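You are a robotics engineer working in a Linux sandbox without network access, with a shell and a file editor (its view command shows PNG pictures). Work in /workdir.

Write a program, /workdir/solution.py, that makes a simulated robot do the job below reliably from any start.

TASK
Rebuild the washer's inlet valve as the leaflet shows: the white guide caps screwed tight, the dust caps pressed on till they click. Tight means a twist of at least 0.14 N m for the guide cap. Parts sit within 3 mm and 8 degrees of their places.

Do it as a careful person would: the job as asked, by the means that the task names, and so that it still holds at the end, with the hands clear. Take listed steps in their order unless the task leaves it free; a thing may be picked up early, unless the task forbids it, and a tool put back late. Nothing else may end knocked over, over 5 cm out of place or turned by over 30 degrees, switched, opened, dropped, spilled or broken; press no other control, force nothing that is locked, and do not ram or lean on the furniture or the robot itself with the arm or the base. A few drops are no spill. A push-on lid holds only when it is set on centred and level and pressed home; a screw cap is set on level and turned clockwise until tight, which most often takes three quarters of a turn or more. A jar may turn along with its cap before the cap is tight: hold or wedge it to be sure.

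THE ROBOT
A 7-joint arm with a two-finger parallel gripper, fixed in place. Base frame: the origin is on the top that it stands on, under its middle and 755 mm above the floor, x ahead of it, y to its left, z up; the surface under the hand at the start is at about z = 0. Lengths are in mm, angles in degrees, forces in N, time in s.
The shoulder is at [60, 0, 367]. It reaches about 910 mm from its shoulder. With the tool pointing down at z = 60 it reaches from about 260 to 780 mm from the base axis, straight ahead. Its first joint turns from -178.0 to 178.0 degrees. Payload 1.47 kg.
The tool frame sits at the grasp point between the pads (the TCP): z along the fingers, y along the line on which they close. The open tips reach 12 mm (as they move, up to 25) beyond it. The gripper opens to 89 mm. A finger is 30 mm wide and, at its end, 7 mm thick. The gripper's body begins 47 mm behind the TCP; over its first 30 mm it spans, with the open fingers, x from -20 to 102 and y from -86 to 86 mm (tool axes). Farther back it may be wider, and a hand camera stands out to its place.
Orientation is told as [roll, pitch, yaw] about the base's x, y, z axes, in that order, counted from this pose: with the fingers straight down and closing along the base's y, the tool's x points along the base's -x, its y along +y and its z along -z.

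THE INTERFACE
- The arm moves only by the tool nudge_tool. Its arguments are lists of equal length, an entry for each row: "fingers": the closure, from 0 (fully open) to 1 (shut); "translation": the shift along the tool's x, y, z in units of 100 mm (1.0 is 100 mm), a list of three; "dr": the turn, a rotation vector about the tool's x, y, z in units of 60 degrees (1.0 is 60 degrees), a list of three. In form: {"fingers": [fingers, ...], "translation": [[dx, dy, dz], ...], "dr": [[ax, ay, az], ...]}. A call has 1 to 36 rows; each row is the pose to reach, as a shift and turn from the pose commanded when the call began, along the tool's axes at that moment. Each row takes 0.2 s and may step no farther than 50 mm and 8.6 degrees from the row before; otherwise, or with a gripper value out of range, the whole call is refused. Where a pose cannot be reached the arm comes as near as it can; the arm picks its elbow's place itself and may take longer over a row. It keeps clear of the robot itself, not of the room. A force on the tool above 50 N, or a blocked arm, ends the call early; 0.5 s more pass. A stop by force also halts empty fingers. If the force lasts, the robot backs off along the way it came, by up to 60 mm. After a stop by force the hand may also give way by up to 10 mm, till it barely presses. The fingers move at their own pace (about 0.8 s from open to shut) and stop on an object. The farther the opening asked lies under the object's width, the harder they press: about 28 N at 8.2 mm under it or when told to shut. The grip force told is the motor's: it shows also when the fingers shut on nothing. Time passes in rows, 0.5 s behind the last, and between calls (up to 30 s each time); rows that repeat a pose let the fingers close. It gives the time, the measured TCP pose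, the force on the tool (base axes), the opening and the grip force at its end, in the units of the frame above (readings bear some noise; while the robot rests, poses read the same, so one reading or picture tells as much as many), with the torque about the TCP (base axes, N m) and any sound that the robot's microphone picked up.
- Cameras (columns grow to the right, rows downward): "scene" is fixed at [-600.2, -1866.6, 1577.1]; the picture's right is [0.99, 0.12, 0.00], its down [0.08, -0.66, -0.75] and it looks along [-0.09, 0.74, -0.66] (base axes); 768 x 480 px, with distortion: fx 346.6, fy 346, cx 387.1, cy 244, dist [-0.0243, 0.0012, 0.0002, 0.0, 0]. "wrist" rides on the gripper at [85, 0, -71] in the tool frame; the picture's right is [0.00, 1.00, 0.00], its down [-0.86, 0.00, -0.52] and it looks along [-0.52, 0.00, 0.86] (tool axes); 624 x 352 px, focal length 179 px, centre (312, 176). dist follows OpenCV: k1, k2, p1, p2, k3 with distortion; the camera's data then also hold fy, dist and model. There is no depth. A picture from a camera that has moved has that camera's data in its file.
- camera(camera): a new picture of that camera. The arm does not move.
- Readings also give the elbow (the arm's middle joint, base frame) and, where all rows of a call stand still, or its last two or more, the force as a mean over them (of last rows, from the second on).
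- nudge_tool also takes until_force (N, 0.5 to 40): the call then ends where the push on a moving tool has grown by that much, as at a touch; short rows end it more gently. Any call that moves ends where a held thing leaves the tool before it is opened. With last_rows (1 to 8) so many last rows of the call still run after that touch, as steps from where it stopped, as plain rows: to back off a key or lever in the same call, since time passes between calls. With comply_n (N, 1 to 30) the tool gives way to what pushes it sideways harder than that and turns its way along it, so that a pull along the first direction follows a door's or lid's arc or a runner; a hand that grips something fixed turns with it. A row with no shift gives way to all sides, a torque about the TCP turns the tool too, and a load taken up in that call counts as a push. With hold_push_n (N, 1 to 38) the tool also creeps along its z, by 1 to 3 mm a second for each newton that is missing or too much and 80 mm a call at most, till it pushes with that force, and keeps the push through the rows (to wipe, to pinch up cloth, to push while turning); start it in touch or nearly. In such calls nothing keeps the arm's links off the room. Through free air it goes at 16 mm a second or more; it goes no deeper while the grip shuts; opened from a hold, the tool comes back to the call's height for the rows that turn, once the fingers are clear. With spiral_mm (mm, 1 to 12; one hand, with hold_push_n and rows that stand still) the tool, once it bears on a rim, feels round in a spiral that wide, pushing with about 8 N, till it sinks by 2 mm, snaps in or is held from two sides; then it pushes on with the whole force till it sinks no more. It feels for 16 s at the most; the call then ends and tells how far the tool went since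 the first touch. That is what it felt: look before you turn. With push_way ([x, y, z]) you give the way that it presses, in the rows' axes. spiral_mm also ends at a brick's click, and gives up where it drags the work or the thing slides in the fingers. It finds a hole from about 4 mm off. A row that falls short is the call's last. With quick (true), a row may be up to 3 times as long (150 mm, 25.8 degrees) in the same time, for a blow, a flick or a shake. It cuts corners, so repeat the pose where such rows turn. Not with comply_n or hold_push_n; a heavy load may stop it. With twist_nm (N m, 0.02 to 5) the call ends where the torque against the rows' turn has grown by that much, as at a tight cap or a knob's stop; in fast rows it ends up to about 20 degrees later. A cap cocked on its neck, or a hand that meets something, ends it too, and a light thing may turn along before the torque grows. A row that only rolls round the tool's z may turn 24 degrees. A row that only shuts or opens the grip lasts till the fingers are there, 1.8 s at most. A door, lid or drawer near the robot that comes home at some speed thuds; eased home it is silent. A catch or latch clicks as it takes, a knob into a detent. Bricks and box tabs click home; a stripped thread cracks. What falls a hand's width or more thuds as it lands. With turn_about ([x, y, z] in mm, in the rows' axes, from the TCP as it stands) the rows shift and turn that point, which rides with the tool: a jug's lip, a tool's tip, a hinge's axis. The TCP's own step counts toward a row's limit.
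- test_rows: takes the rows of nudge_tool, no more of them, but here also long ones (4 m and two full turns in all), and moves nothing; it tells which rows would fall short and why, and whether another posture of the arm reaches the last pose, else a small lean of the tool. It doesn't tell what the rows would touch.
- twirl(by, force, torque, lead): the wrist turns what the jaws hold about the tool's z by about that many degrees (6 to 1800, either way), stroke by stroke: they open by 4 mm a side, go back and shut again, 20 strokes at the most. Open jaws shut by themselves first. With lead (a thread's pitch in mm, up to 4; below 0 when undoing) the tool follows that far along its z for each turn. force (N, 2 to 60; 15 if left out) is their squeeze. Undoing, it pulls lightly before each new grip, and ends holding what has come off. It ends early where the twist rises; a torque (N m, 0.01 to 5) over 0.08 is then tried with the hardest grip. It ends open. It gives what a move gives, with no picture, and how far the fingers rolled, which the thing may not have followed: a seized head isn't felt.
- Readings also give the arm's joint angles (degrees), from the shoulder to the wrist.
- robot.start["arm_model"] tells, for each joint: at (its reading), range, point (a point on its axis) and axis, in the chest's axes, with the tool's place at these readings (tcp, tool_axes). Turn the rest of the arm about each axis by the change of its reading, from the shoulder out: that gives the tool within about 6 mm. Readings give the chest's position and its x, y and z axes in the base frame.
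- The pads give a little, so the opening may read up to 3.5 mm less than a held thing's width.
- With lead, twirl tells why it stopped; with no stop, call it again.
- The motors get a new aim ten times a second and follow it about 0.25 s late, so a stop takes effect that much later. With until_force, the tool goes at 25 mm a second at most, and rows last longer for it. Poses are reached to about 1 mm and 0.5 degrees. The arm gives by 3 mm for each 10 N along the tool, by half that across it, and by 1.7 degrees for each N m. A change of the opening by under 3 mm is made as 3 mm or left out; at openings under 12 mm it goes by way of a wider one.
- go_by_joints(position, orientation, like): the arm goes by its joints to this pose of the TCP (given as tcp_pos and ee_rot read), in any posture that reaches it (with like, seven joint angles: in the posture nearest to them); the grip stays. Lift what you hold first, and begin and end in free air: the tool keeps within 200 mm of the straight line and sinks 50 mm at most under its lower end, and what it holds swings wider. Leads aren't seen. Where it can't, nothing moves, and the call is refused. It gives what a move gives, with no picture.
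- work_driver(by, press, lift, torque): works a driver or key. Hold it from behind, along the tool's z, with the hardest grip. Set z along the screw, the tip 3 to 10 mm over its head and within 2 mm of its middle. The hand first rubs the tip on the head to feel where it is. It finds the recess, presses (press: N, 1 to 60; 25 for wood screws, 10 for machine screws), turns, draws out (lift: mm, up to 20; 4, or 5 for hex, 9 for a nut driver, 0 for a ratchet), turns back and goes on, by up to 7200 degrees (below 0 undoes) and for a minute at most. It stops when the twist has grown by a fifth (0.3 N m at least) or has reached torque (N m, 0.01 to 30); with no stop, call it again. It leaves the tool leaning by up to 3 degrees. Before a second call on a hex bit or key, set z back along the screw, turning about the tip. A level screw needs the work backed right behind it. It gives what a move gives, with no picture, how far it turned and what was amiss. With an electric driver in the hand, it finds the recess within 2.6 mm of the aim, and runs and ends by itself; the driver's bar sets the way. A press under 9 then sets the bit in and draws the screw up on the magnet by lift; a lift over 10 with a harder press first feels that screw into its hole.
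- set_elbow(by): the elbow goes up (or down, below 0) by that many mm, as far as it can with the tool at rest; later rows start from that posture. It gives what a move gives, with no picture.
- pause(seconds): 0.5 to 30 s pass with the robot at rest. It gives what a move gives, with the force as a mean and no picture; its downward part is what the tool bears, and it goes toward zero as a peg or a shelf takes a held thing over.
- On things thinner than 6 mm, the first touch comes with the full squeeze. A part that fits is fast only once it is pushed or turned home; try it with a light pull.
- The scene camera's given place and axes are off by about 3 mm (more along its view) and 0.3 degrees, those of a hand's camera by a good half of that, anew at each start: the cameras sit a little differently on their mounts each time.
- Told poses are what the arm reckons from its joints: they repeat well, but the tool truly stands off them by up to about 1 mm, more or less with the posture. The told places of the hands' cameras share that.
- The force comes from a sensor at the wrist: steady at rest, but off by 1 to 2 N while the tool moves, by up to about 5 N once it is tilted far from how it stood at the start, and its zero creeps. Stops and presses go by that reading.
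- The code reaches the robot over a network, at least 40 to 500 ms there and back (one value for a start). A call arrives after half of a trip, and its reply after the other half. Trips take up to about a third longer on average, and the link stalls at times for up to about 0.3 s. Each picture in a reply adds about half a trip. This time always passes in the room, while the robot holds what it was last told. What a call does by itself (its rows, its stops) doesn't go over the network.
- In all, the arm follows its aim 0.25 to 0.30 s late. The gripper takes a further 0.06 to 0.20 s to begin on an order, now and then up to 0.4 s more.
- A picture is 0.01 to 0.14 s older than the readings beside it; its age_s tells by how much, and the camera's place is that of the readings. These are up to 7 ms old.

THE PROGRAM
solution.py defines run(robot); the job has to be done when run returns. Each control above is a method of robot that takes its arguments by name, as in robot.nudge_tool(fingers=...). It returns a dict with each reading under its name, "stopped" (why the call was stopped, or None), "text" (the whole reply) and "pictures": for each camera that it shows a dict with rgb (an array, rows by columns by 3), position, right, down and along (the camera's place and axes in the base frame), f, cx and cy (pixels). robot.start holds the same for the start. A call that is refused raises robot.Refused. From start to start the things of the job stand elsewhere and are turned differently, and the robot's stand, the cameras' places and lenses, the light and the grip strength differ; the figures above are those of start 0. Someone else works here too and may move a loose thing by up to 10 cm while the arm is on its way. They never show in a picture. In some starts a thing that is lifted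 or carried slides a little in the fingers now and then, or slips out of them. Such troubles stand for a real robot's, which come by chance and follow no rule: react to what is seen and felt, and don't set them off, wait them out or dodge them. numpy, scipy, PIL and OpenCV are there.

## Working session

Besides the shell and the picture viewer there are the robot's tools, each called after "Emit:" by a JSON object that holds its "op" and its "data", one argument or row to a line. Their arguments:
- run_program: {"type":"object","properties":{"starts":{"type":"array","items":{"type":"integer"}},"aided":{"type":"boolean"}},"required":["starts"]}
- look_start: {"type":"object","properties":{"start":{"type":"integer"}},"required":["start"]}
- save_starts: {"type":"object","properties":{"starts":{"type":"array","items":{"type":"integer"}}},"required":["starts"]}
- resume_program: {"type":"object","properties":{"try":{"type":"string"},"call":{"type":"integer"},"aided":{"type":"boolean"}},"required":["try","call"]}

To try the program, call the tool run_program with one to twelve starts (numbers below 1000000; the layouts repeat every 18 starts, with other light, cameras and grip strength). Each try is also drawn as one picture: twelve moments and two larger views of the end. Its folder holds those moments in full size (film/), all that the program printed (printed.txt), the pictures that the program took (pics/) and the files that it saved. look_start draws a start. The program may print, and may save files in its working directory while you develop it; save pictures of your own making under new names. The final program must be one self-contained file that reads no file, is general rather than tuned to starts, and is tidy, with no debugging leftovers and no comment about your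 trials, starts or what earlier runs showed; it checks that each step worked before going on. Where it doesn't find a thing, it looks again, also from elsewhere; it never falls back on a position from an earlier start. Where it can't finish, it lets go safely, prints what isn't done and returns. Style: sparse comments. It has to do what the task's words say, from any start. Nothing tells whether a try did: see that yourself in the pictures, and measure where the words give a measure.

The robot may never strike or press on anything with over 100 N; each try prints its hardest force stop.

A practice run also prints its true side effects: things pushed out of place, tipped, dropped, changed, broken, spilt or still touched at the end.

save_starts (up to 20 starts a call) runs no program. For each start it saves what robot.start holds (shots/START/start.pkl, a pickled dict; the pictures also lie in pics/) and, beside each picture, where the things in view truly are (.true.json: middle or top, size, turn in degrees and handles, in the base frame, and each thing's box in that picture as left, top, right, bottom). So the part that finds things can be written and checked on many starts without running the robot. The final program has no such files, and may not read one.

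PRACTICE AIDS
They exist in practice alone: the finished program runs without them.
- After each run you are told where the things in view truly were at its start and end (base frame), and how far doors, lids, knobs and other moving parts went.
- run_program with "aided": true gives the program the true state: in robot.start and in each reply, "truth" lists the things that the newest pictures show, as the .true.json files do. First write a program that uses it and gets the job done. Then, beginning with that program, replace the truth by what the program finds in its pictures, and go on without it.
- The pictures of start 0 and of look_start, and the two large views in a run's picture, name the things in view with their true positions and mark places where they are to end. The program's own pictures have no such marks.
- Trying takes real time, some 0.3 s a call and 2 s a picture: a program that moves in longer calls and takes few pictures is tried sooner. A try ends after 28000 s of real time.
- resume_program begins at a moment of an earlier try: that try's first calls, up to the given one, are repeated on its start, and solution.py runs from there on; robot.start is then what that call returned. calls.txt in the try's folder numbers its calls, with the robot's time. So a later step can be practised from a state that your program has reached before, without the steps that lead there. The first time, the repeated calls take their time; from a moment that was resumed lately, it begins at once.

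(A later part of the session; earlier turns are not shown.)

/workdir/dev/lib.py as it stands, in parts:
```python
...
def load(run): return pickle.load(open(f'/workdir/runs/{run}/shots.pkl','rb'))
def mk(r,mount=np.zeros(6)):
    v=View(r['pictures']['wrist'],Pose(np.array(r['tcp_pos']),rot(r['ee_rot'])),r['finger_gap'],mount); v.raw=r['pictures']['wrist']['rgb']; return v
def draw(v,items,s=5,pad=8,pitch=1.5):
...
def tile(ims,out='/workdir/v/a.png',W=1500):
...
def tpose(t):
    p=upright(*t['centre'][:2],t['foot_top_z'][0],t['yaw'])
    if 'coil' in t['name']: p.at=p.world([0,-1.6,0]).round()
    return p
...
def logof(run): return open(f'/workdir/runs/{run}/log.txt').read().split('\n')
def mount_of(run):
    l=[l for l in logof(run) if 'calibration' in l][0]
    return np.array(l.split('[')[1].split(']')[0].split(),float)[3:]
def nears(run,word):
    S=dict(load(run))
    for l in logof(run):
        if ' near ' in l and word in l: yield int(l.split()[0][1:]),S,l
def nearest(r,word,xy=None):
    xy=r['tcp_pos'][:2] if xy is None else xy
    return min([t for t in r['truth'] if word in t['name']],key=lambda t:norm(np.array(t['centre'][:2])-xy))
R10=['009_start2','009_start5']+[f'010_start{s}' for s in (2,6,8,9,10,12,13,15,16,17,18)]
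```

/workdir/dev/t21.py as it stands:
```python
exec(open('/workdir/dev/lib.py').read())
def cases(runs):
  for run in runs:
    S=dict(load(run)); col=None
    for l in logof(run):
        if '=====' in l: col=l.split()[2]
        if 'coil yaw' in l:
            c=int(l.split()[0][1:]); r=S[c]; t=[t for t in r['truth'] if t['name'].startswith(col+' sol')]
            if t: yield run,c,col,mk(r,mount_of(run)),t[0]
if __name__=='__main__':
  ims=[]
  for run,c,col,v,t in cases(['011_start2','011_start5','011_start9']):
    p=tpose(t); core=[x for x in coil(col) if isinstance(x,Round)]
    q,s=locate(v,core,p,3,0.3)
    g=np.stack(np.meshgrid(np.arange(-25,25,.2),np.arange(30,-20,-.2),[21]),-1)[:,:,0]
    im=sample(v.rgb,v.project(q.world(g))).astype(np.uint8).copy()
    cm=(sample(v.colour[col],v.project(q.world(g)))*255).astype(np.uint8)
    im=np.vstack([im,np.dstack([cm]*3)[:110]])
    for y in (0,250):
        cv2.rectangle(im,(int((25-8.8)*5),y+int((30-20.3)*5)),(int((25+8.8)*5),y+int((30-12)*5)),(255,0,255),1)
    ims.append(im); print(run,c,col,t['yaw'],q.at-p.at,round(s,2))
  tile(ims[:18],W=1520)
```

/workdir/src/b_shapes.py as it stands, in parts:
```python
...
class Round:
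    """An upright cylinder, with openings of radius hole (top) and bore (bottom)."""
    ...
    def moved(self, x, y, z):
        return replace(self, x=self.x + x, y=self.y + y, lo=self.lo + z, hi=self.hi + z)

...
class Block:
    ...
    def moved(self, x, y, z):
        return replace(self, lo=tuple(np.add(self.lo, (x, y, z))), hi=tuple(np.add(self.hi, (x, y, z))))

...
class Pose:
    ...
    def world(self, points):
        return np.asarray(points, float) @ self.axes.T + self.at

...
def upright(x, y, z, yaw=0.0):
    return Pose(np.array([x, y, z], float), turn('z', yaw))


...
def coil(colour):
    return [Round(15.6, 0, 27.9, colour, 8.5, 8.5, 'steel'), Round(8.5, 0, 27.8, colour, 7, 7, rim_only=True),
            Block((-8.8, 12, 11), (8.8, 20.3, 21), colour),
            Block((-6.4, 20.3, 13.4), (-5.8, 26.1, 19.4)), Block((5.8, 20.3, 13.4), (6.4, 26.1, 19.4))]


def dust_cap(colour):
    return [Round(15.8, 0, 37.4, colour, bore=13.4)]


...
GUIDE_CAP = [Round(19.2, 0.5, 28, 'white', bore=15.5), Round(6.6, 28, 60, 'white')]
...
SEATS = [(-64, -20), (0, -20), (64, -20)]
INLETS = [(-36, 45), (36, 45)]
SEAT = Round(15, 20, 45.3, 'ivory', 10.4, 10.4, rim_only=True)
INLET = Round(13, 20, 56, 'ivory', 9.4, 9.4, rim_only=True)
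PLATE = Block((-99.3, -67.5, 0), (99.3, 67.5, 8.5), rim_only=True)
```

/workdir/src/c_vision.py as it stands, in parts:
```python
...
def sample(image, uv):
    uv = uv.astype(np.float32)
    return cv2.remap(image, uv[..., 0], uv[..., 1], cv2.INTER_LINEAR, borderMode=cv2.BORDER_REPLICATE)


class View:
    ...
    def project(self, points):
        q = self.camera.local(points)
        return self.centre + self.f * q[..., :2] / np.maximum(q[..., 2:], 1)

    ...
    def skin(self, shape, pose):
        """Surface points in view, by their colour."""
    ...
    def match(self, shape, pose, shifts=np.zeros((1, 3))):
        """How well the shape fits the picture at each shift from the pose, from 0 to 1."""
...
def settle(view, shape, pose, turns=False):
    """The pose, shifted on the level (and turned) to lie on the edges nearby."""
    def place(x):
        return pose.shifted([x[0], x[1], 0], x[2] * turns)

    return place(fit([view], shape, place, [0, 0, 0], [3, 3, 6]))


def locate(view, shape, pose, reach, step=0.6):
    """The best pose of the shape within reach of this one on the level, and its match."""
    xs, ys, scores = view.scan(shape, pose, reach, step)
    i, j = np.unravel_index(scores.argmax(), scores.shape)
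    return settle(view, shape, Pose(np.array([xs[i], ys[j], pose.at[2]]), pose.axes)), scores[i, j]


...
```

View /workdir/v/a.png

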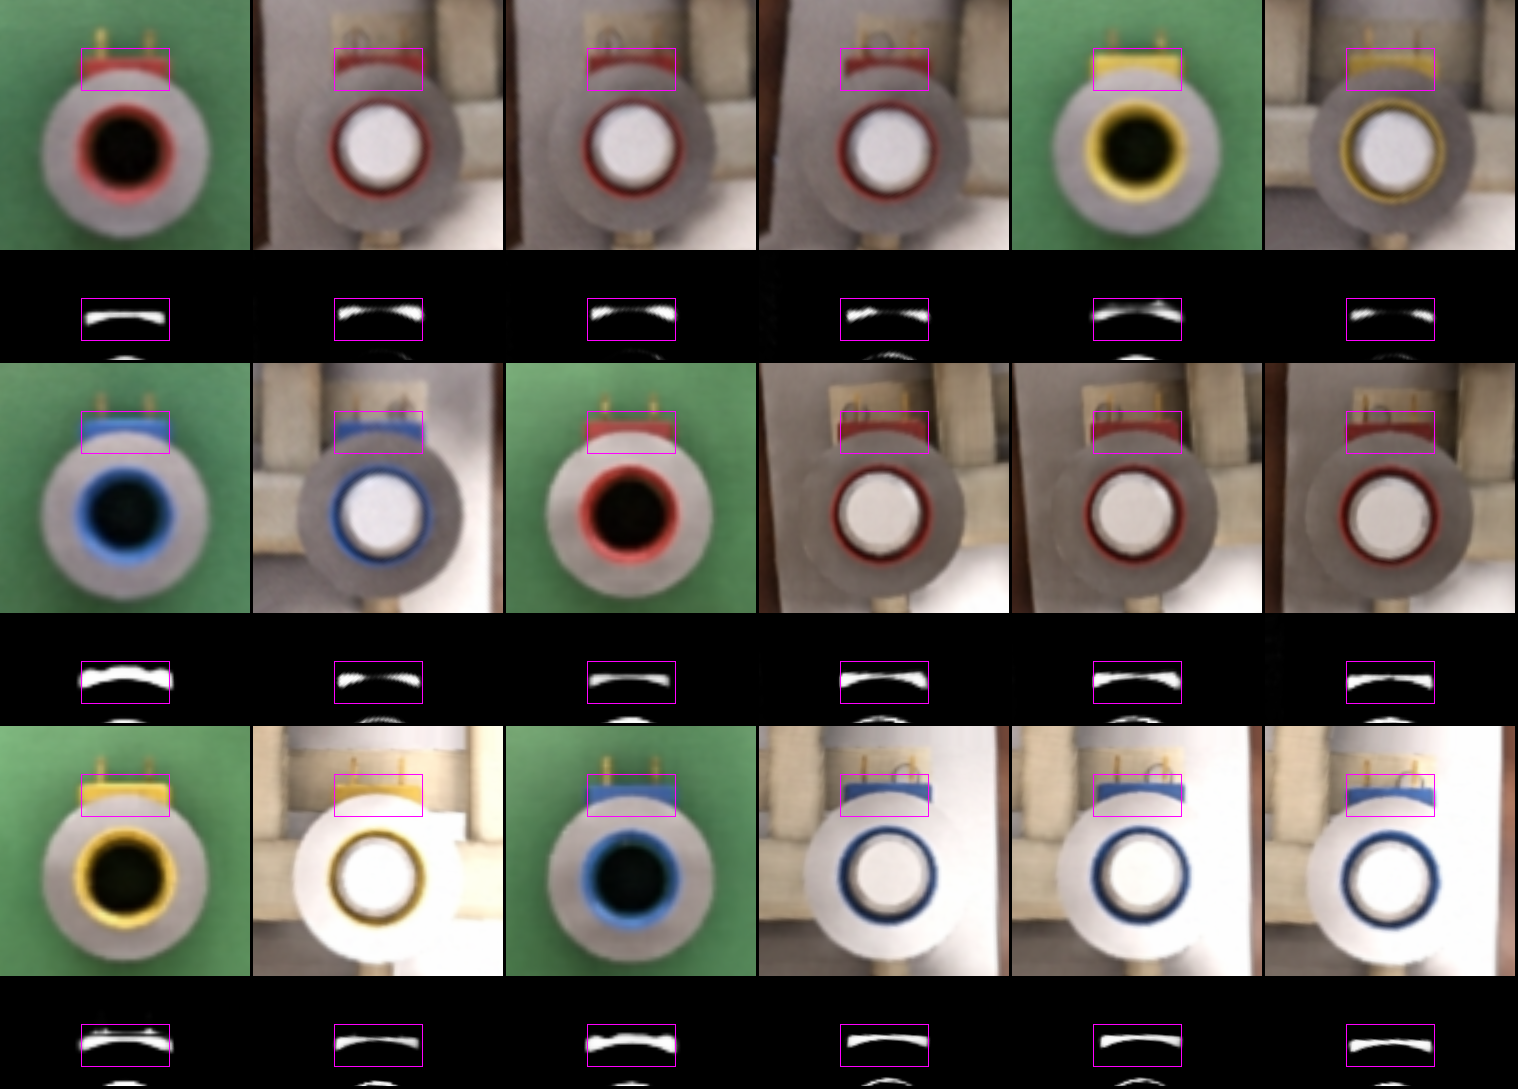

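```bash
cd /workdir && cat > dev/t22.py <<'P'
exec(open('/workdir/dev/t21.py').read().split("if __name__")[0])
def mkcoil(c,p):
    w,y1,z0,z1,y2,p0,p1,px,ri=p
    return [Round(15.6, 0, 27.9, c, ri, ri, 'steel'), Round(ri, 0, 27.8, c, 7, 7, rim_only=True),
            Block((-w, 12, z0), (w, y1, z1), c),
            Block((-px-.3, y1, p0), (-px+.3, y2, p1)), Block((px-.3, y1, p0), (px+.3, y2, p1))]
C=[]
for run,c,col,v,t in cases(['011_start2','011_start5','011_start9']):
    if t['foot_top_z'][0]<10:
        C.append((v,col,settle(v,coil(col)[:2],settle(v,coil(col)[:2],tpose(t)))))
n0=len(C)
for run in R10[:9]:
    for c,S,l in nears(run,' coil'):
        r=S[c]; col=l.split()[2]; t=nearest(r,col+' sol'); v=mk(r,mount_of(run))
        C.append((v,col,settle(v,coil(col)[:2],settle(v,coil(col)[:2],tpose(t)))))
def sc(p):
    s=[v.match(mkcoil(c,p),q)[0] for v,c,q in C]; return np.mean(s[:n0])+np.mean(s[n0:])
p=np.array([8.8,18.3,11,21,24.3,13.4,19.4,5.2,8.5]); b=sc(p); print(len(C),b,sc([8.8,20.3,11,21,26.1,13.4,19.4,6.1,8.5]))
for st in (2,1,.5,.25):
    for k in range(len(p)):
        for d in (-st,st):
            while True:
                q=p.copy(); q[k]+=d; s=sc(q)
                if s>b+1e-4 and q[6]-q[5]>2 and q[4]-q[1]>3 and q[3]-q[2]>4: p,b=q,s
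                else: break
    print(p,b)
tile([draw(v,[(mkcoil(c,p),q)],300) for v,c,q in C[n0:n0+10]])
P
time python dev/t22.py
```

```text
37 0.9545753800813117 1.0274137795616576
[ 8.8 20.3 11.  21.  24.3 13.4 17.4  3.2  8.5] 1.0040410682654586
[ 8.8 20.3 11.  21.  24.3 12.4 18.4  4.2  8.5] 1.03430084874973
[ 8.8 19.8 10.5 20.  24.3 12.4 17.4  3.7  8.5] 1.0474351093574912
[ 8.8  19.8   9.5  19.75 24.55 11.65 17.65  3.95  8.5 ] 1.0596909307427487
real	0m16.647s
user	0m14.251s
sys	0m1.217s
```

View /workdir/v/a.png

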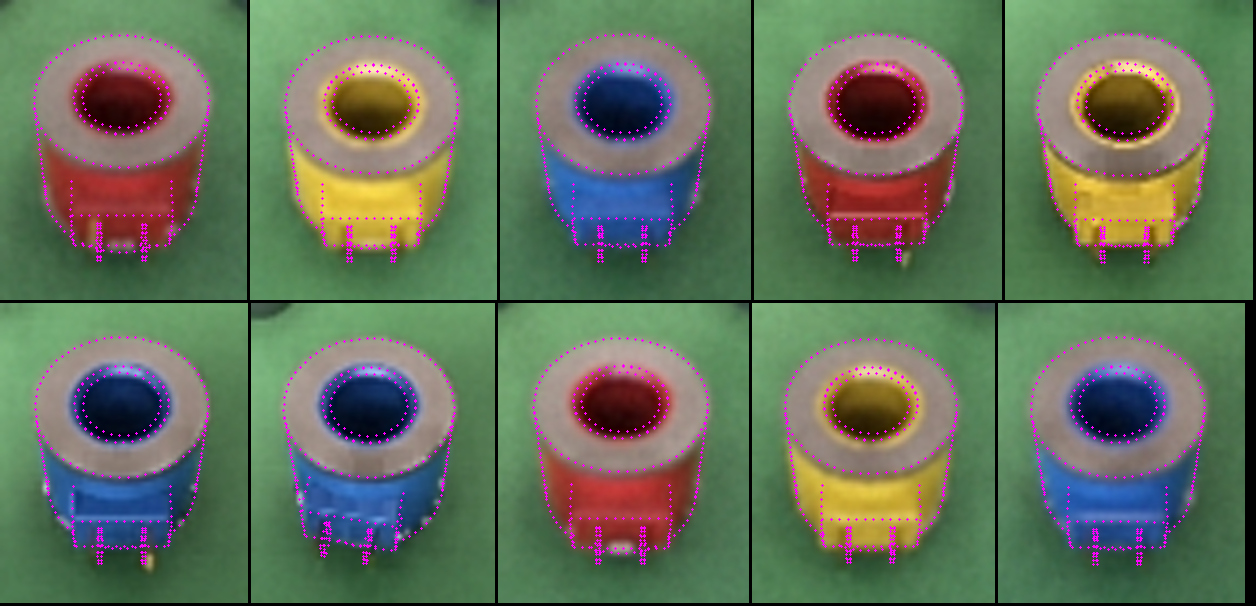

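```bash
cd /workdir && sed -i 's/^p=np.array(\[8.8,18.3,11,21,24.3,13.4,19.4,5.2,8.5\])/p=np.array([8.8,18.4,8,18,24.3,10,16,5.0,8.5])/; s/for st in (2,1,.5,.25)/for st in (.5,.5,.25,.25)/' dev/t22.py && python dev/t22.py && cat > dev/t23.py <<'P'
exec(open('/workdir/dev/t22.py').read().split("C=[]")[0])
import sys
p=[8.8,18.4,8,18,24.3,10,16,5.0,8.5]
def yaw_of(view,colour,pose):
    inside=[(x,17.4,18) for x in np.arange(-8,8.1,1)]+[(s*x,y,18) for s in (-1,1) for x in (7,8) for y in (15.6,16.5)]
    outside=[(s*x,y,18) for s in (-1,1) for x in (9.8,10.8) for y in (15.6,16.5,17.4)]
    yaws=np.arange(-180,180)
    def seen(pts):
        return sample(view.colour[colour],view.project(np.array([upright(*pose.at,y).world(pts) for y in yaws]))).mean(1)
    s=uniform_filter1d(seen(inside)-seen(outside),5,mode='wrap')
    return yaws[s.argmax()],s.max()
E=[]
for run,c,col,v,t in cases(['011_start2','011_start5','011_start9']):
    core=coil(col)[:2]; q,s=locate(v,core,tpose(t),3)
    y,s=yaw_of(v,col,q); sh=mkcoil(col,p)
    y2=settle(v,sh,upright(*q.at,y),True).yaw
    ys=np.arange(y-10,y+10.1,1); y3=ys[np.argmax([v.match(sh,upright(*q.at,a))[0] for a in ys])]
    E.append([y-t['yaw'],y2-t['yaw'],y3-t['yaw'],s])
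print(np.array(E).T)
P
python dev/t23.py
```

```text
37 0.9896657617770528 1.0274137795616576
[ 8.8 19.4  8.  18.5 23.8 10.  16.   4.   8.5] 1.0583490530483495
[ 8.8 19.4  8.5 19.  23.8 10.5 16.5  4.   8.5] 1.0613597767856056
[ 8.8  19.4   8.5  18.75 24.05 10.5  16.5   4.    8.5 ] 1.0630656257673552
[ 8.8  19.4   8.5  18.75 24.05 10.5  16.5   4.    8.5 ] 1.0630656257673552
[[ 0.   -3.   -1.   -2.    0.   -2.   -1.   -1.    1.    1.    1.    1.    0.    1.    0.   -3.   -2.    2.    0.    1.    1.    1.    1.    2.    1.    1.    0.   -1.  ]
 [-1.85 -4.31  1.41 -0.14 -0.19 -0.16 -2.35 -2.39 -0.62  0.8   0.88  1.29 -1.5   0.09 -1.21 -3.46 -2.36  1.26 -0.13  1.51  1.59  1.83  1.77  2.09  0.41  0.67  0.53 -1.89]
 [-2.    0.    1.    0.    2.   -1.   -2.   -3.   -1.    3.    4.    2.    2.    1.   -2.   -1.   -1.    0.   -1.    0.    0.    3.    1.    3.   -2.   -1.   -1.   -3.  ]
 [ 0.71  0.37  0.27  0.47  0.36  0.34  0.72  0.58  0.56  0.65  0.66  0.76  0.64  0.47  0.85  0.34  0.41  0.4   0.82  0.67  0.7   0.81  0.82  0.83  0.68  0.77  0.9   0.91]]
```

```bash
cd /workdir && python - <<'P'
exec(open('dev/lib.py').read())
for run in ('011_start9','011_start5','011_start2'):
    last={}
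    print(run,[l.split()[0]+l.split()[2] for l in logof(run) if '=====' in l][9:])
    for c,r in load(run):
        for t in r['truth']:
            if 'coil' in t['name'] and t['foot_top_z'][0]>50 and t['foot_top_z'][0]<70:
                k=(t['yaw'],t['tilt'])
                if last.get(t['name'])!=k: print('  ',c,t['name'],t['centre'],k); last[t['name']]=k
P
```

```text
011_start9 ['#451red', '#550yellow', '#585blue', '#618screen', '#644screen', '#670red', '#707blue']
   481 red solenoid coil [270.0, -227.0, 76.0] (-91.0, 0)
   509 red solenoid coil [269.0, -227.0, 76.0] (-93.0, 0)
   547 red solenoid coil [270.0, -226.0, 76.0] (-90.0, 0)
   582 yellow solenoid coil [271.0, -290.0, 76.0] (-90.0, 0)
   615 blue solenoid coil [272.0, -354.0, 76.0] (-89.0, 0)
   707 red solenoid coil [269.0, -225.0, 76.0] (-83.0, 0)
011_start5 ['#435red', '#497yellow', '#530blue', '#591screen', '#617screen', '#643red', '#677blue']
   466 red solenoid coil [275.0, -175.0, 76.0] (-90.0, 0)
   494 red solenoid coil [276.0, -174.0, 76.0] (-84.0, 0)
   527 yellow solenoid coil [281.0, -238.0, 76.0] (-85.0, 0)
   560 blue solenoid coil [286.0, -302.0, 76.0] (-86.0, 0)
   588 blue solenoid coil [286.0, -302.0, 76.0] (-84.0, 0)
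011_start2 ['#475red', '#539yellow', '#572blue', '#605screen', '#631screen', '#659red', '#692blue']
   508 red solenoid coil [246.0, -129.0, 76.0] (-126.0, 0)
   536 red solenoid coil [246.0, -129.0, 76.0] (-119.0, 0)
   569 yellow solenoid coil [211.0, -182.0, 76.0] (-122.0, 0)
   602 blue solenoid coil [174.0, -235.0, 76.0] (-124.0, 0)
```

```bash
cd /workdir && awk '/^#670 =====/,/^#707 =====/' runs/011_start9/log.txt | cut -c1-200 | grep -v reaches; sed -n '690,707p' runs/011_start9/calls.txt | cut -c1-200
```

```text
#670 ===== red dust cap [-36 45]
#675    pic t997 [307.70 -594.10 149.70] gap 88.70 J [-67 45 -1 81 1 54 -68] [blue dust cap [228.00 -560.00 25.00] -90.00 0 5.00] [[[289.00 -290.00] -89.00]]  
#675 stock blue dust cap 228 -560 1.05; red dust cap 228 -630 0.82;
#676 grasp 7.10 180 0.00 46
#679    pic t1001 [227.90 -629.70 83.20] gap 45.90 J [-74 54 -2 78 2 48 -76] [red dust cap [228.00 -630.00 25.00] -90.00 0 5.00] [[[289.00 -290.00] -89.00]]  
#679 near red dust cap 0.74 [227.57 -630.18 5.00] -90.00
#682    pic t1004 [227.70 -630.10 48.50] gap 45.90 J [-74 58 -2 76 2 46 -76] [red dust cap [228.00 -630.00 25.00] -90.00 0 5.00] [[[289.00 -290.00] -89.00]]  
#682 between 0.69 [-0.20 -0.12 0.00]
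#688    pic t1014 [333.30 -252.40 132.90] gap 31.60 J [-48 5 5 149 -1 26 -42] [red dust cap [334.00 -253.00 109.00] -90.00 0 90.00] [[[289.00 -290.00] -89.00]]  
#688 valve [288.66 -290.25] -88.82 0.29
#688 in hand 0.57
#690 down 55.50 [0.00 0.00] [-0.40 0.50 0.80]
#692 down 55.30 [-0.06 0.07] [-0.20 0.10 -0.10]
#694 down 34.80 [-0.39 0.38] [-0.40 0.40 0.80]
#702 >> heard: snap [333.70 -254.10 98.20] [333.30 -253.60 97.60]
#702 pressed [-2.60 1.80 10.10] 1.96 True
#707    pic t1046 [308.60 -290.40 134.90] gap 88.70 J [-51 6 2 147 0 27 -50] [yellow solenoid coil [271.00 -290.00 76.00] -90.00 0 62.00] [[[289.00 -290.00] -89.00]]  
#707 valve [288.52 -289.49] -88.69 0.29
#707 check 0.66 0.25
#707 ===== blue dust cap [36 45]
690 1020.0 s nudge_tool
691 1021.1 s nudge_tool
692 1022.4 s nudge_tool
693 1023.4 s nudge_tool
694 1028.5 s nudge_tool
695 1029.8 s nudge_tool
696 1030.8 s nudge_tool
697 1032.2 s nudge_tool
698 1033.2 s nudge_tool
699 1038.0 s nudge_tool
700 1039.3 s nudge_tool
701 1040.5 s nudge_tool
702 1041.8 s nudge_tool
703 1042.8 s nudge_tool
704 1043.6 s nudge_tool
705 1044.7 s nudge_tool
706 1045.7 s nudge_tool
707 1045.8 s camera
```

```bash
cd /workdir && python - <<'P'
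exec(open('dev/lib.py').read())
for run in R10:
    last={}; out=[]
    steps=[(int(l.split()[0][1:]),' '.join(l.split()[2:4])) for l in logof(run) if '=====' in l]
    for c,r in load(run):
        for t in r['truth']:
            if 'coil' in t['name'] and t['foot_top_z'][0]>50 and t['foot_top_z'][0]<70:
                k=t['yaw']
                if t['name'] in last and abs(last[t['name']]-k)>1: out.append((c,t['name'][:4],last[t['name']],k,[s for n,s in steps if n<c][-1]))
                last[t['name']]=k
    print(run,out)
P
grep -h "pressed" runs/011*/log.txt | cut -c1-100; grep -h "snap" runs/011*/log.txt | cut -c1-100
```

```text
009_start2 []
009_start5 []
010_start2 []
010_start6 []
010_start8 []
010_start9 []
010_start10 []
010_start12 []
010_start13 []
010_start15 []
010_start16 []
010_start17 []
010_start18 []
#687 pressed [-3.20 1.80 15.00] 1.06 True
#725 pressed [-5.60 2.30 18.70] 0.96 True
#59 pressed [-0.50 0.60 4.40] -3.24 False
#672 pressed [-4.40 2.60 19.40] 1.16 True
#706 pressed [-2.90 2.60 15.30] 0.96 True
#126 pressed [-3.10 0.90 10.30] 3.06 False
#702 pressed [-2.60 1.80 10.10] 1.96 True
#742 pressed [-7.00 5.00 23.00] 1.56 True
#687 >> heard: snap [284.40 -188.10 97.90] [284.00 -188.10 96.70]
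#725 >> heard: snap [243.40 -248.50 97.50] [243.10 -247.70 96.60]
#672 >> heard: snap [341.40 -197.30 97.50] [340.90 -197.30 96.80]
#706 >> heard: snap [347.90 -269.60 97.70] [347.70 -269.30 96.60]
#702 >> heard: snap [333.70 -254.10 98.20] [333.30 -253.60 97.60]
#742 >> heard: snap [335.00 -326.50 98.10] [334.60 -326.30 97.20]
```

```bash
cd /workdir && python - <<'P'
s=open('src/b_shapes.py').read()
s=s.replace('''            Block((-8.8, 12, 11), (8.8, 20.3, 21), colour),
            Block((-6.4, 20.3, 13.4), (-5.8, 26.1, 19.4)), Block((5.8, 20.3, 13.4), (6.4, 26.1, 19.4))]''','''            Block((-8.8, 12, 8.5), (8.8, 19, 18.5), colour),
            Block((-4.8, 19, 10.5), (-4.2, 24, 16.5)), Block((4.2, 19, 10.5), (4.8, 24, 16.5))]''')
open('src/b_shapes.py','w').write(s)
P
cat > dev/t24.py <<'P'
exec(open('/workdir/dev/lib.py').read())
def built(cap=True):
    S=[PLATE]
    for s,c in zip(SEATS,('red','yellow','blue')):
        S+=[SEAT.moved(*s,0)]+[p.moved(*s,34) for p in GUIDE_CAP]+[p.moved(*s,62) for p in coil(c) if p.colour]
    for s,c in zip(INLETS,('red','blue')):
        S+=[INLET.moved(*s,0)]+[p.moved(*s,34) for p in dust_cap(c)]
    return S
ims=[]
for run,c in (('011_start9',747),('011_start5',740),('011_start2',759)):
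    r=dict(load(run))[c]; v=mk(r,mount_of(run)); b=[t for t in r['truth'] if 'body' in t['name']][0]
    S=built(); P=upright(*b['centre'][:2],0,b['yaw']); P=settle(v,S,settle(v,S,P,True),True)
    print(v.match(S,P),[(col,len(p),round(float(sample(v.colour[col],v.project(p[None])).mean()),2)) for col,p in v.skin(S,P)])
    ims.append(draw(v,[(S,P)],3,pitch=3))
tile(ims[:2],W=1600)
P
python dev/t24.py
```

```text
[0.47] [('white', 45, 0.99), ('steel', 22, 1.0), ('red', 36, 0.79), ('yellow', 21, 0.56), ('blue', 36, 0.79)]
[0.45] [('white', 63, 0.99), ('steel', 29, 1.0), ('red', 41, 0.68), ('yellow', 19, 0.55), ('blue', 37, 0.61)]
[0.41] [('white', 66, 1.0), ('steel', 36, 1.0), ('red', 44, 0.67), ('yellow', 22, 0.56), ('blue', 43, 0.59)]
```

View /workdir/v/a.png

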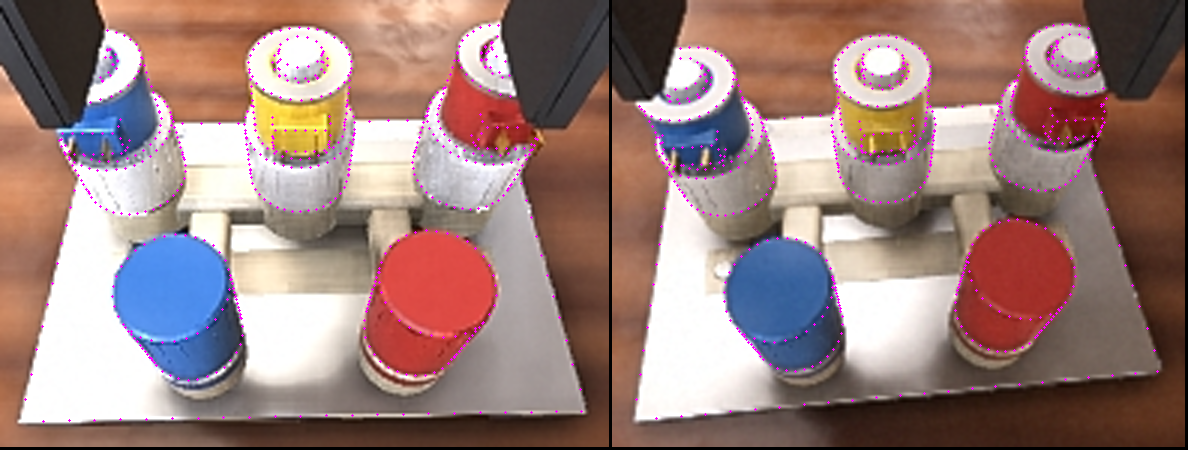

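```bash
cd /workdir && grep -h "stroke\|  step\|screwed" runs/011_start5/log.txt | cut -c1-120 | head -42; grep -h "between\|=====" runs/011*/log.txt | awk '/=====/{k=$3; next} {a[k]=a[k]" "$3} END{for(k in a) print k, a[k]}'; grep -h "in hand\|=====" runs/011*/log.txt | awk '/=====/{k=$3; next} {a[k]=a[k]" "$4} END{for(k in a) print k, a[k]}'; sed -n 72,87p dev/e4.py; grep -h -i -A3 twirl runs/00[45]*/printed.txt | cut -c1-400 | head -20
```

```text
#234   stroke 249.90 [-0.02 0.02 0.04] [0.90 2.30 9.80] [0.58 0.27 2.76] [-6 23 -40 145 43 22 98]
#242   stroke 499.80 [0.04 0.06 0.04] [0.10 1.20 6.20] [0.78 -0.03 1.95] [0 26 -45 144 50 25 121]
#250   stroke 749.50 [0.01 -0.12 0.02] [1.80 1.30 5.20] [1.18 -0.43 2.04] [1 27 -46 144 52 25 124]
#258   stroke 999.30 [0.04 -0.07 0.03] [0.40 0.80 5.80] [0.78 -0.23 2.23] [2 28 -47 144 52 26 125]
#265   stroke 1066.70 [-0.01 0.04 -0.15] [1.00 0.40 0.80] [0.00 0.00 0.00] [-36 18 -14 148 17 16 -32]
#266   step [0.03 0.00 0.15] [-0.70 0.50 3.40] [0.10 0.10 0.90]
#267   step [0.00 0.03 0.23] [-1.80 1.20 6.30] [0.10 0.10 1.82]
#268   step [0.04 0.03 0.22] [-1.30 1.20 6.30] [0.10 0.10 2.06]
#269   step [0.05 0.02 0.22] [-1.10 1.40 6.20] [0.10 0.10 2.40]
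#270   step [0.01 0.08 0.25] [-1.90 2.60 9.30] [0.10 0.10 2.66]
#271   step [0.01 0.05 0.24] [-1.40 1.30 6.20] [0.10 0.20 2.40]
#272   step [-0.01 0.10 0.57] [-2.20 1.60 8.80] [0.40 0.00 2.66]
#272 screwed 1080.70
#308   stroke 250.00 [0.00 0.07 0.04] [-2.40 2.70 9.60] [0.17 -0.07 2.06] [0 15 -39 156 39 16 100]
#316   stroke 499.90 [-0.03 0.09 0.03] [-1.70 2.90 9.60] [0.37 -0.27 2.35] [7 18 -44 155 46 17 120]
#324   stroke 750.00 [-0.03 0.05 0.02] [-1.20 2.00 9.30] [0.47 -0.27 2.14] [8 19 -45 155 49 18 123]
#332   stroke 999.80 [-0.05 0.10 0.04] [-1.20 2.20 9.40] [0.07 0.03 2.53] [9 19 -45 154 50 18 123]
#339   stroke 1065.10 [-0.02 0.02 -0.10] [0.20 0.10 1.00] [0.00 0.00 0.00] [-31 12 -13 158 14 11 -33]
#340   step [0.02 0.02 0.20] [-1.20 0.40 3.80] [0.10 0.00 1.00]
#341   step [0.01 0.07 0.20] [-1.70 1.40 7.10] [0.10 0.00 1.84]
#342   step [0.01 0.09 0.20] [-1.10 1.70 7.10] [0.10 0.00 2.02]
#343   step [0.01 0.06 0.24] [-1.50 1.50 7.00] [0.10 0.00 2.10]
#344   step [-0.02 0.06 0.22] [-1.80 1.40 7.30] [0.10 0.00 2.30]
#345   step [-0.04 0.05 0.22] [-1.70 1.40 6.90] [0.10 0.00 2.34]
#346   step [0.02 0.04 0.24] [-1.70 1.50 7.50] [0.10 0.00 2.56]
#347   step [-0.02 0.11 0.25] [-1.10 1.90 7.60] [0.10 0.00 2.56]
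#348   step [-0.07 0.18 0.56] [-2.50 1.70 11.10] [0.40 -0.20 2.54]
#348 screwed 1083.10
#383   stroke 249.80 [-0.02 0.12 0.01] [-4.00 4.00 19.20] [0.23 0.15 2.16] [2 7 -33 166 28 9 106]
#391   stroke 499.80 [0.01 0.07 0.04] [-1.70 2.50 9.90] [0.03 0.35 1.45] [10 9 -39 165 38 10 118]
#399   stroke 749.70 [0.00 0.15 0.06] [-4.00 3.50 19.40] [0.43 0.05 1.94] [14 10 -42 164 44 10 119]
#407   stroke 999.60 [-0.01 0.13 0.05] [-3.60 3.40 17.80] [0.33 0.15 1.83] [17 12 -44 164 48 11 122]
#414   stroke 1063.50 [-0.03 0.02 -0.10] [-0.10 0.70 1.70] [0.00 0.00 0.00] [-22 7 -13 167 13 7 -35]
#415   step [0.00 0.01 0.16] [-0.70 1.10 4.50] [0.00 0.00 1.10]
#416   step [-0.01 0.06 0.18] [-1.80 1.90 9.40] [0.00 0.00 1.80]
#417   step [-0.02 0.10 0.19] [-1.00 1.00 5.00] [0.00 0.00 1.52]
#418   step [-0.05 0.12 0.20] [-2.10 2.10 10.70] [0.10 -0.10 2.02]
#419   step [-0.08 0.03 0.18] [-0.40 1.00 4.80] [0.30 -0.10 1.28]
#420   step [-0.04 0.09 0.08] [-1.40 1.90 9.60] [0.50 -0.20 1.72]
#421   step [0.03 0.02 0.14] [0.30 1.00 4.60] [0.10 0.00 1.30]
#422   step [-0.02 0.15 0.21] [-2.60 2.30 12.30] [0.20 -0.10 1.98]
#423   step [0.02 0.05 0.20] [-0.60 1.60 7.00] [0.20 -0.10 1.12]
screen  0.44 0.45 0.52 0.50 0.48 0.51
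guide  0.60 0.57 0.51 0.52 0.51 0.50 0.59 0.60 0.55
red  0.61 0.38 0.65 0.65 0.42 0.69 0.60 0.43 0.42 0.69
yellow  0.62 0.64 0.64
plunger  0.10 it 0.18 0.32 0.35 0.31 0.30 0.35 0.38 0.38 0.33
diaphragm  0.66 0.66 0.55 0.63 0.67 0.62 0.66 0.66 0.67
blue  0.64 0.68 0.65 0.37 0.70 0.63 0.71
guide  0.50 0.51 0.53 0.48 0.49 0.50 0.50 0.48 0.47
red  0.46 0.44 0.55 0.52 0.54 0.55 0.46 0.45 0.47 0.57
yellow  0.45 0.48 0.49
plunger  0.35 0.38 0.47 0.46 0.48 0.39 0.41 0.37 0.33
diaphragm  0.47 0.50 0.51 0.42 0.43 0.43 0.51 0.47 0.47
blue  0.53 0.57 0.49 0.49 0.59 0.53 0.64
        while z > bottom - 8:
            z -= 2
            at(tg, zg - 5 + z, o, w, step=1, hold=1)
            print('    ', z, a.last['force'], (a.p - a.cp).round(1), a.last.get('sound', ''))
            if a.last['force'][2] > (30 if 'dust' in name else 5): break
        look('down')
        if name == 'guide cap':
            a.move(a.cp + [0, 0, 1])
            for k in range(4):
                a.last = robot.twirl(by=360, force=20, torque=0.2, lead=2); a.show('twirl')
                a.cp, a.cR = a.p, a.R
                if 'twist' in a.last['text']: break
        a.move(a.cp, grip=clo(w + 10), hold=3); look('open')
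        a.move(np.r_[a.cp[:2], max(a.cp[2] + 30, 135)], step=15); look('after')
        t = near(name, tg); print('   truth', t['centre'], t['yaw'], t['tilt'], t['foot_top_z'], 'aim', tg.round(1), 'body', body())
    a.move([330, -250, 200], [0, 0, 180]); look('end')
```

```bash
cd /workdir && awk '/^#4[0-9] |^#5[0-9] |^#6[0-4] /' runs/011_start5/log.txt | grep -v "reaches\|valve \[" | cut -c1-210 | head -14; echo; awk '/^#11[0-9] |^#12[0-9] |^#13[0-1] /' runs/011_start9/log.txt | grep -v "reaches\|valve \[" | cut -c1-210 | head -14;  grep -h "check\|=====" runs/011*/log.txt | awk '/=====/{k=$3$4; sub(/\[.*/,"",k); next} {a[k]=a[k]" "$3"/"$4} END{for(k in a) print k, a[k]}'; grep -h reaches runs/011*/log.txt | grep -v "every row" | cut -c1-260 | head
```

```text
#44    pic t80 [287.30 -301.60 100.80] gap 10.80 J [-49 13 -2 144 -10 27 -42] [valve diaphragm [285.00 -302.00 75.00] -90.00 0 67.00] [[[299.00 -236.00] -86.00]]  
#44 in hand 0.42
#46 down 42.30 [0.00 0.00] [-0.80 -0.10 0.10]
#48 down 41.00 [-0.12 -0.01] [-0.20 -0.30 0.20]
#54    pic t95 [319.20 -237.00 135.10] gap 88.30 J [-48 1 6 153 0 25 -42] [valve diaphragm [284.00 -302.00 50.00] -88.00 11 39.00] [[[299.00 -236.00] -86.00]] ODD [[valve diaphragm [284.00 -302.00 50.00] -88.00
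#54 check 0.50 3.50
#59 pressed [-0.50 0.60 4.40] -3.24 False
#64    pic t115 [319.60 -236.40 134.90] gap 88.80 J [-46 1 4 153 0 25 -42] [valve diaphragm [285.00 -302.00 48.00] -88.00 0 40.00] [[[299.00 -236.00] -86.00]]  
#64 check 0.56 0.25
#64 ===== diaphragm [0 -20]

#110 down 42.00 [0.07 0.88] [0.00 -0.10 0.10]
#112 down 41.70 [0.45 -0.06] [-0.10 -0.10 0.40]
#114 down 41.90 [0.87 1.19] [-0.10 -0.10 1.10]
#116 down 41.70 [-0.49 0.42] [0.00 0.00 0.10]
#122    pic t178 [308.90 -289.30 135.10] gap 88.70 J [-50 6 1 147 -1 27 -49] [valve diaphragm [269.00 -290.00 48.00] -90.00 0 40.00] [[[289.00 -290.00] -89.00]] ODD [[valve diaphragm [269.00 -226.00 51.00] -90.
#122 check 0.38 3.50
#126 pressed [-3.10 0.90 10.30] 3.06 False
#131    pic t191 [308.60 -289.40 134.50] gap 88.30 J [-49 6 -1 147 0 27 -50] [valve diaphragm [269.00 -290.00 48.00] -90.00 0 40.00] [[[289.00 -290.00] -89.00]]  
#131 check 0.66 0.25
#131 ===== plunger [64 -20]
reddust  0.61/0.50 0.67/0.25 0.66/0.25
screen  0.33/-1.50 0.47/-1.00 0.35/-1.75 0.33/0.25 0.33/-0.50 0.37/1.25
yellowcoil  0.39/-0.50 0.47/0.25 0.46/0.25
plunger  0.38/1.25 0.38/-0.50 0.55/1.25 0.36/1.50 0.30/-1.25 0.49/1.50 0.40/1.25 0.37/1.75 0.30/-0.50
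guidecap  0.53/-0.75 0.47/-0.50 0.49/-0.25 0.60/0.50 0.55/-0.25 0.51/-0.75 0.46/0.00 0.41/-0.25 0.48/-0.25
bluecoil  0.40/-0.50 0.41/-0.50 0.43/0.75 0.45/0.25
diaphragm  0.46/0.75 0.56/0.50 0.65/0.50 0.50/3.50 0.56/0.25 0.56/0.25 0.65/0.50 0.58/1.00 0.57/0.75 0.38/3.50 0.66/0.25
redcoil  0.49/1.00 0.51/0.75 0.47/0.00 0.46/-1.25 0.48/-0.25 0.45/-1.25 0.40/-1.00
```

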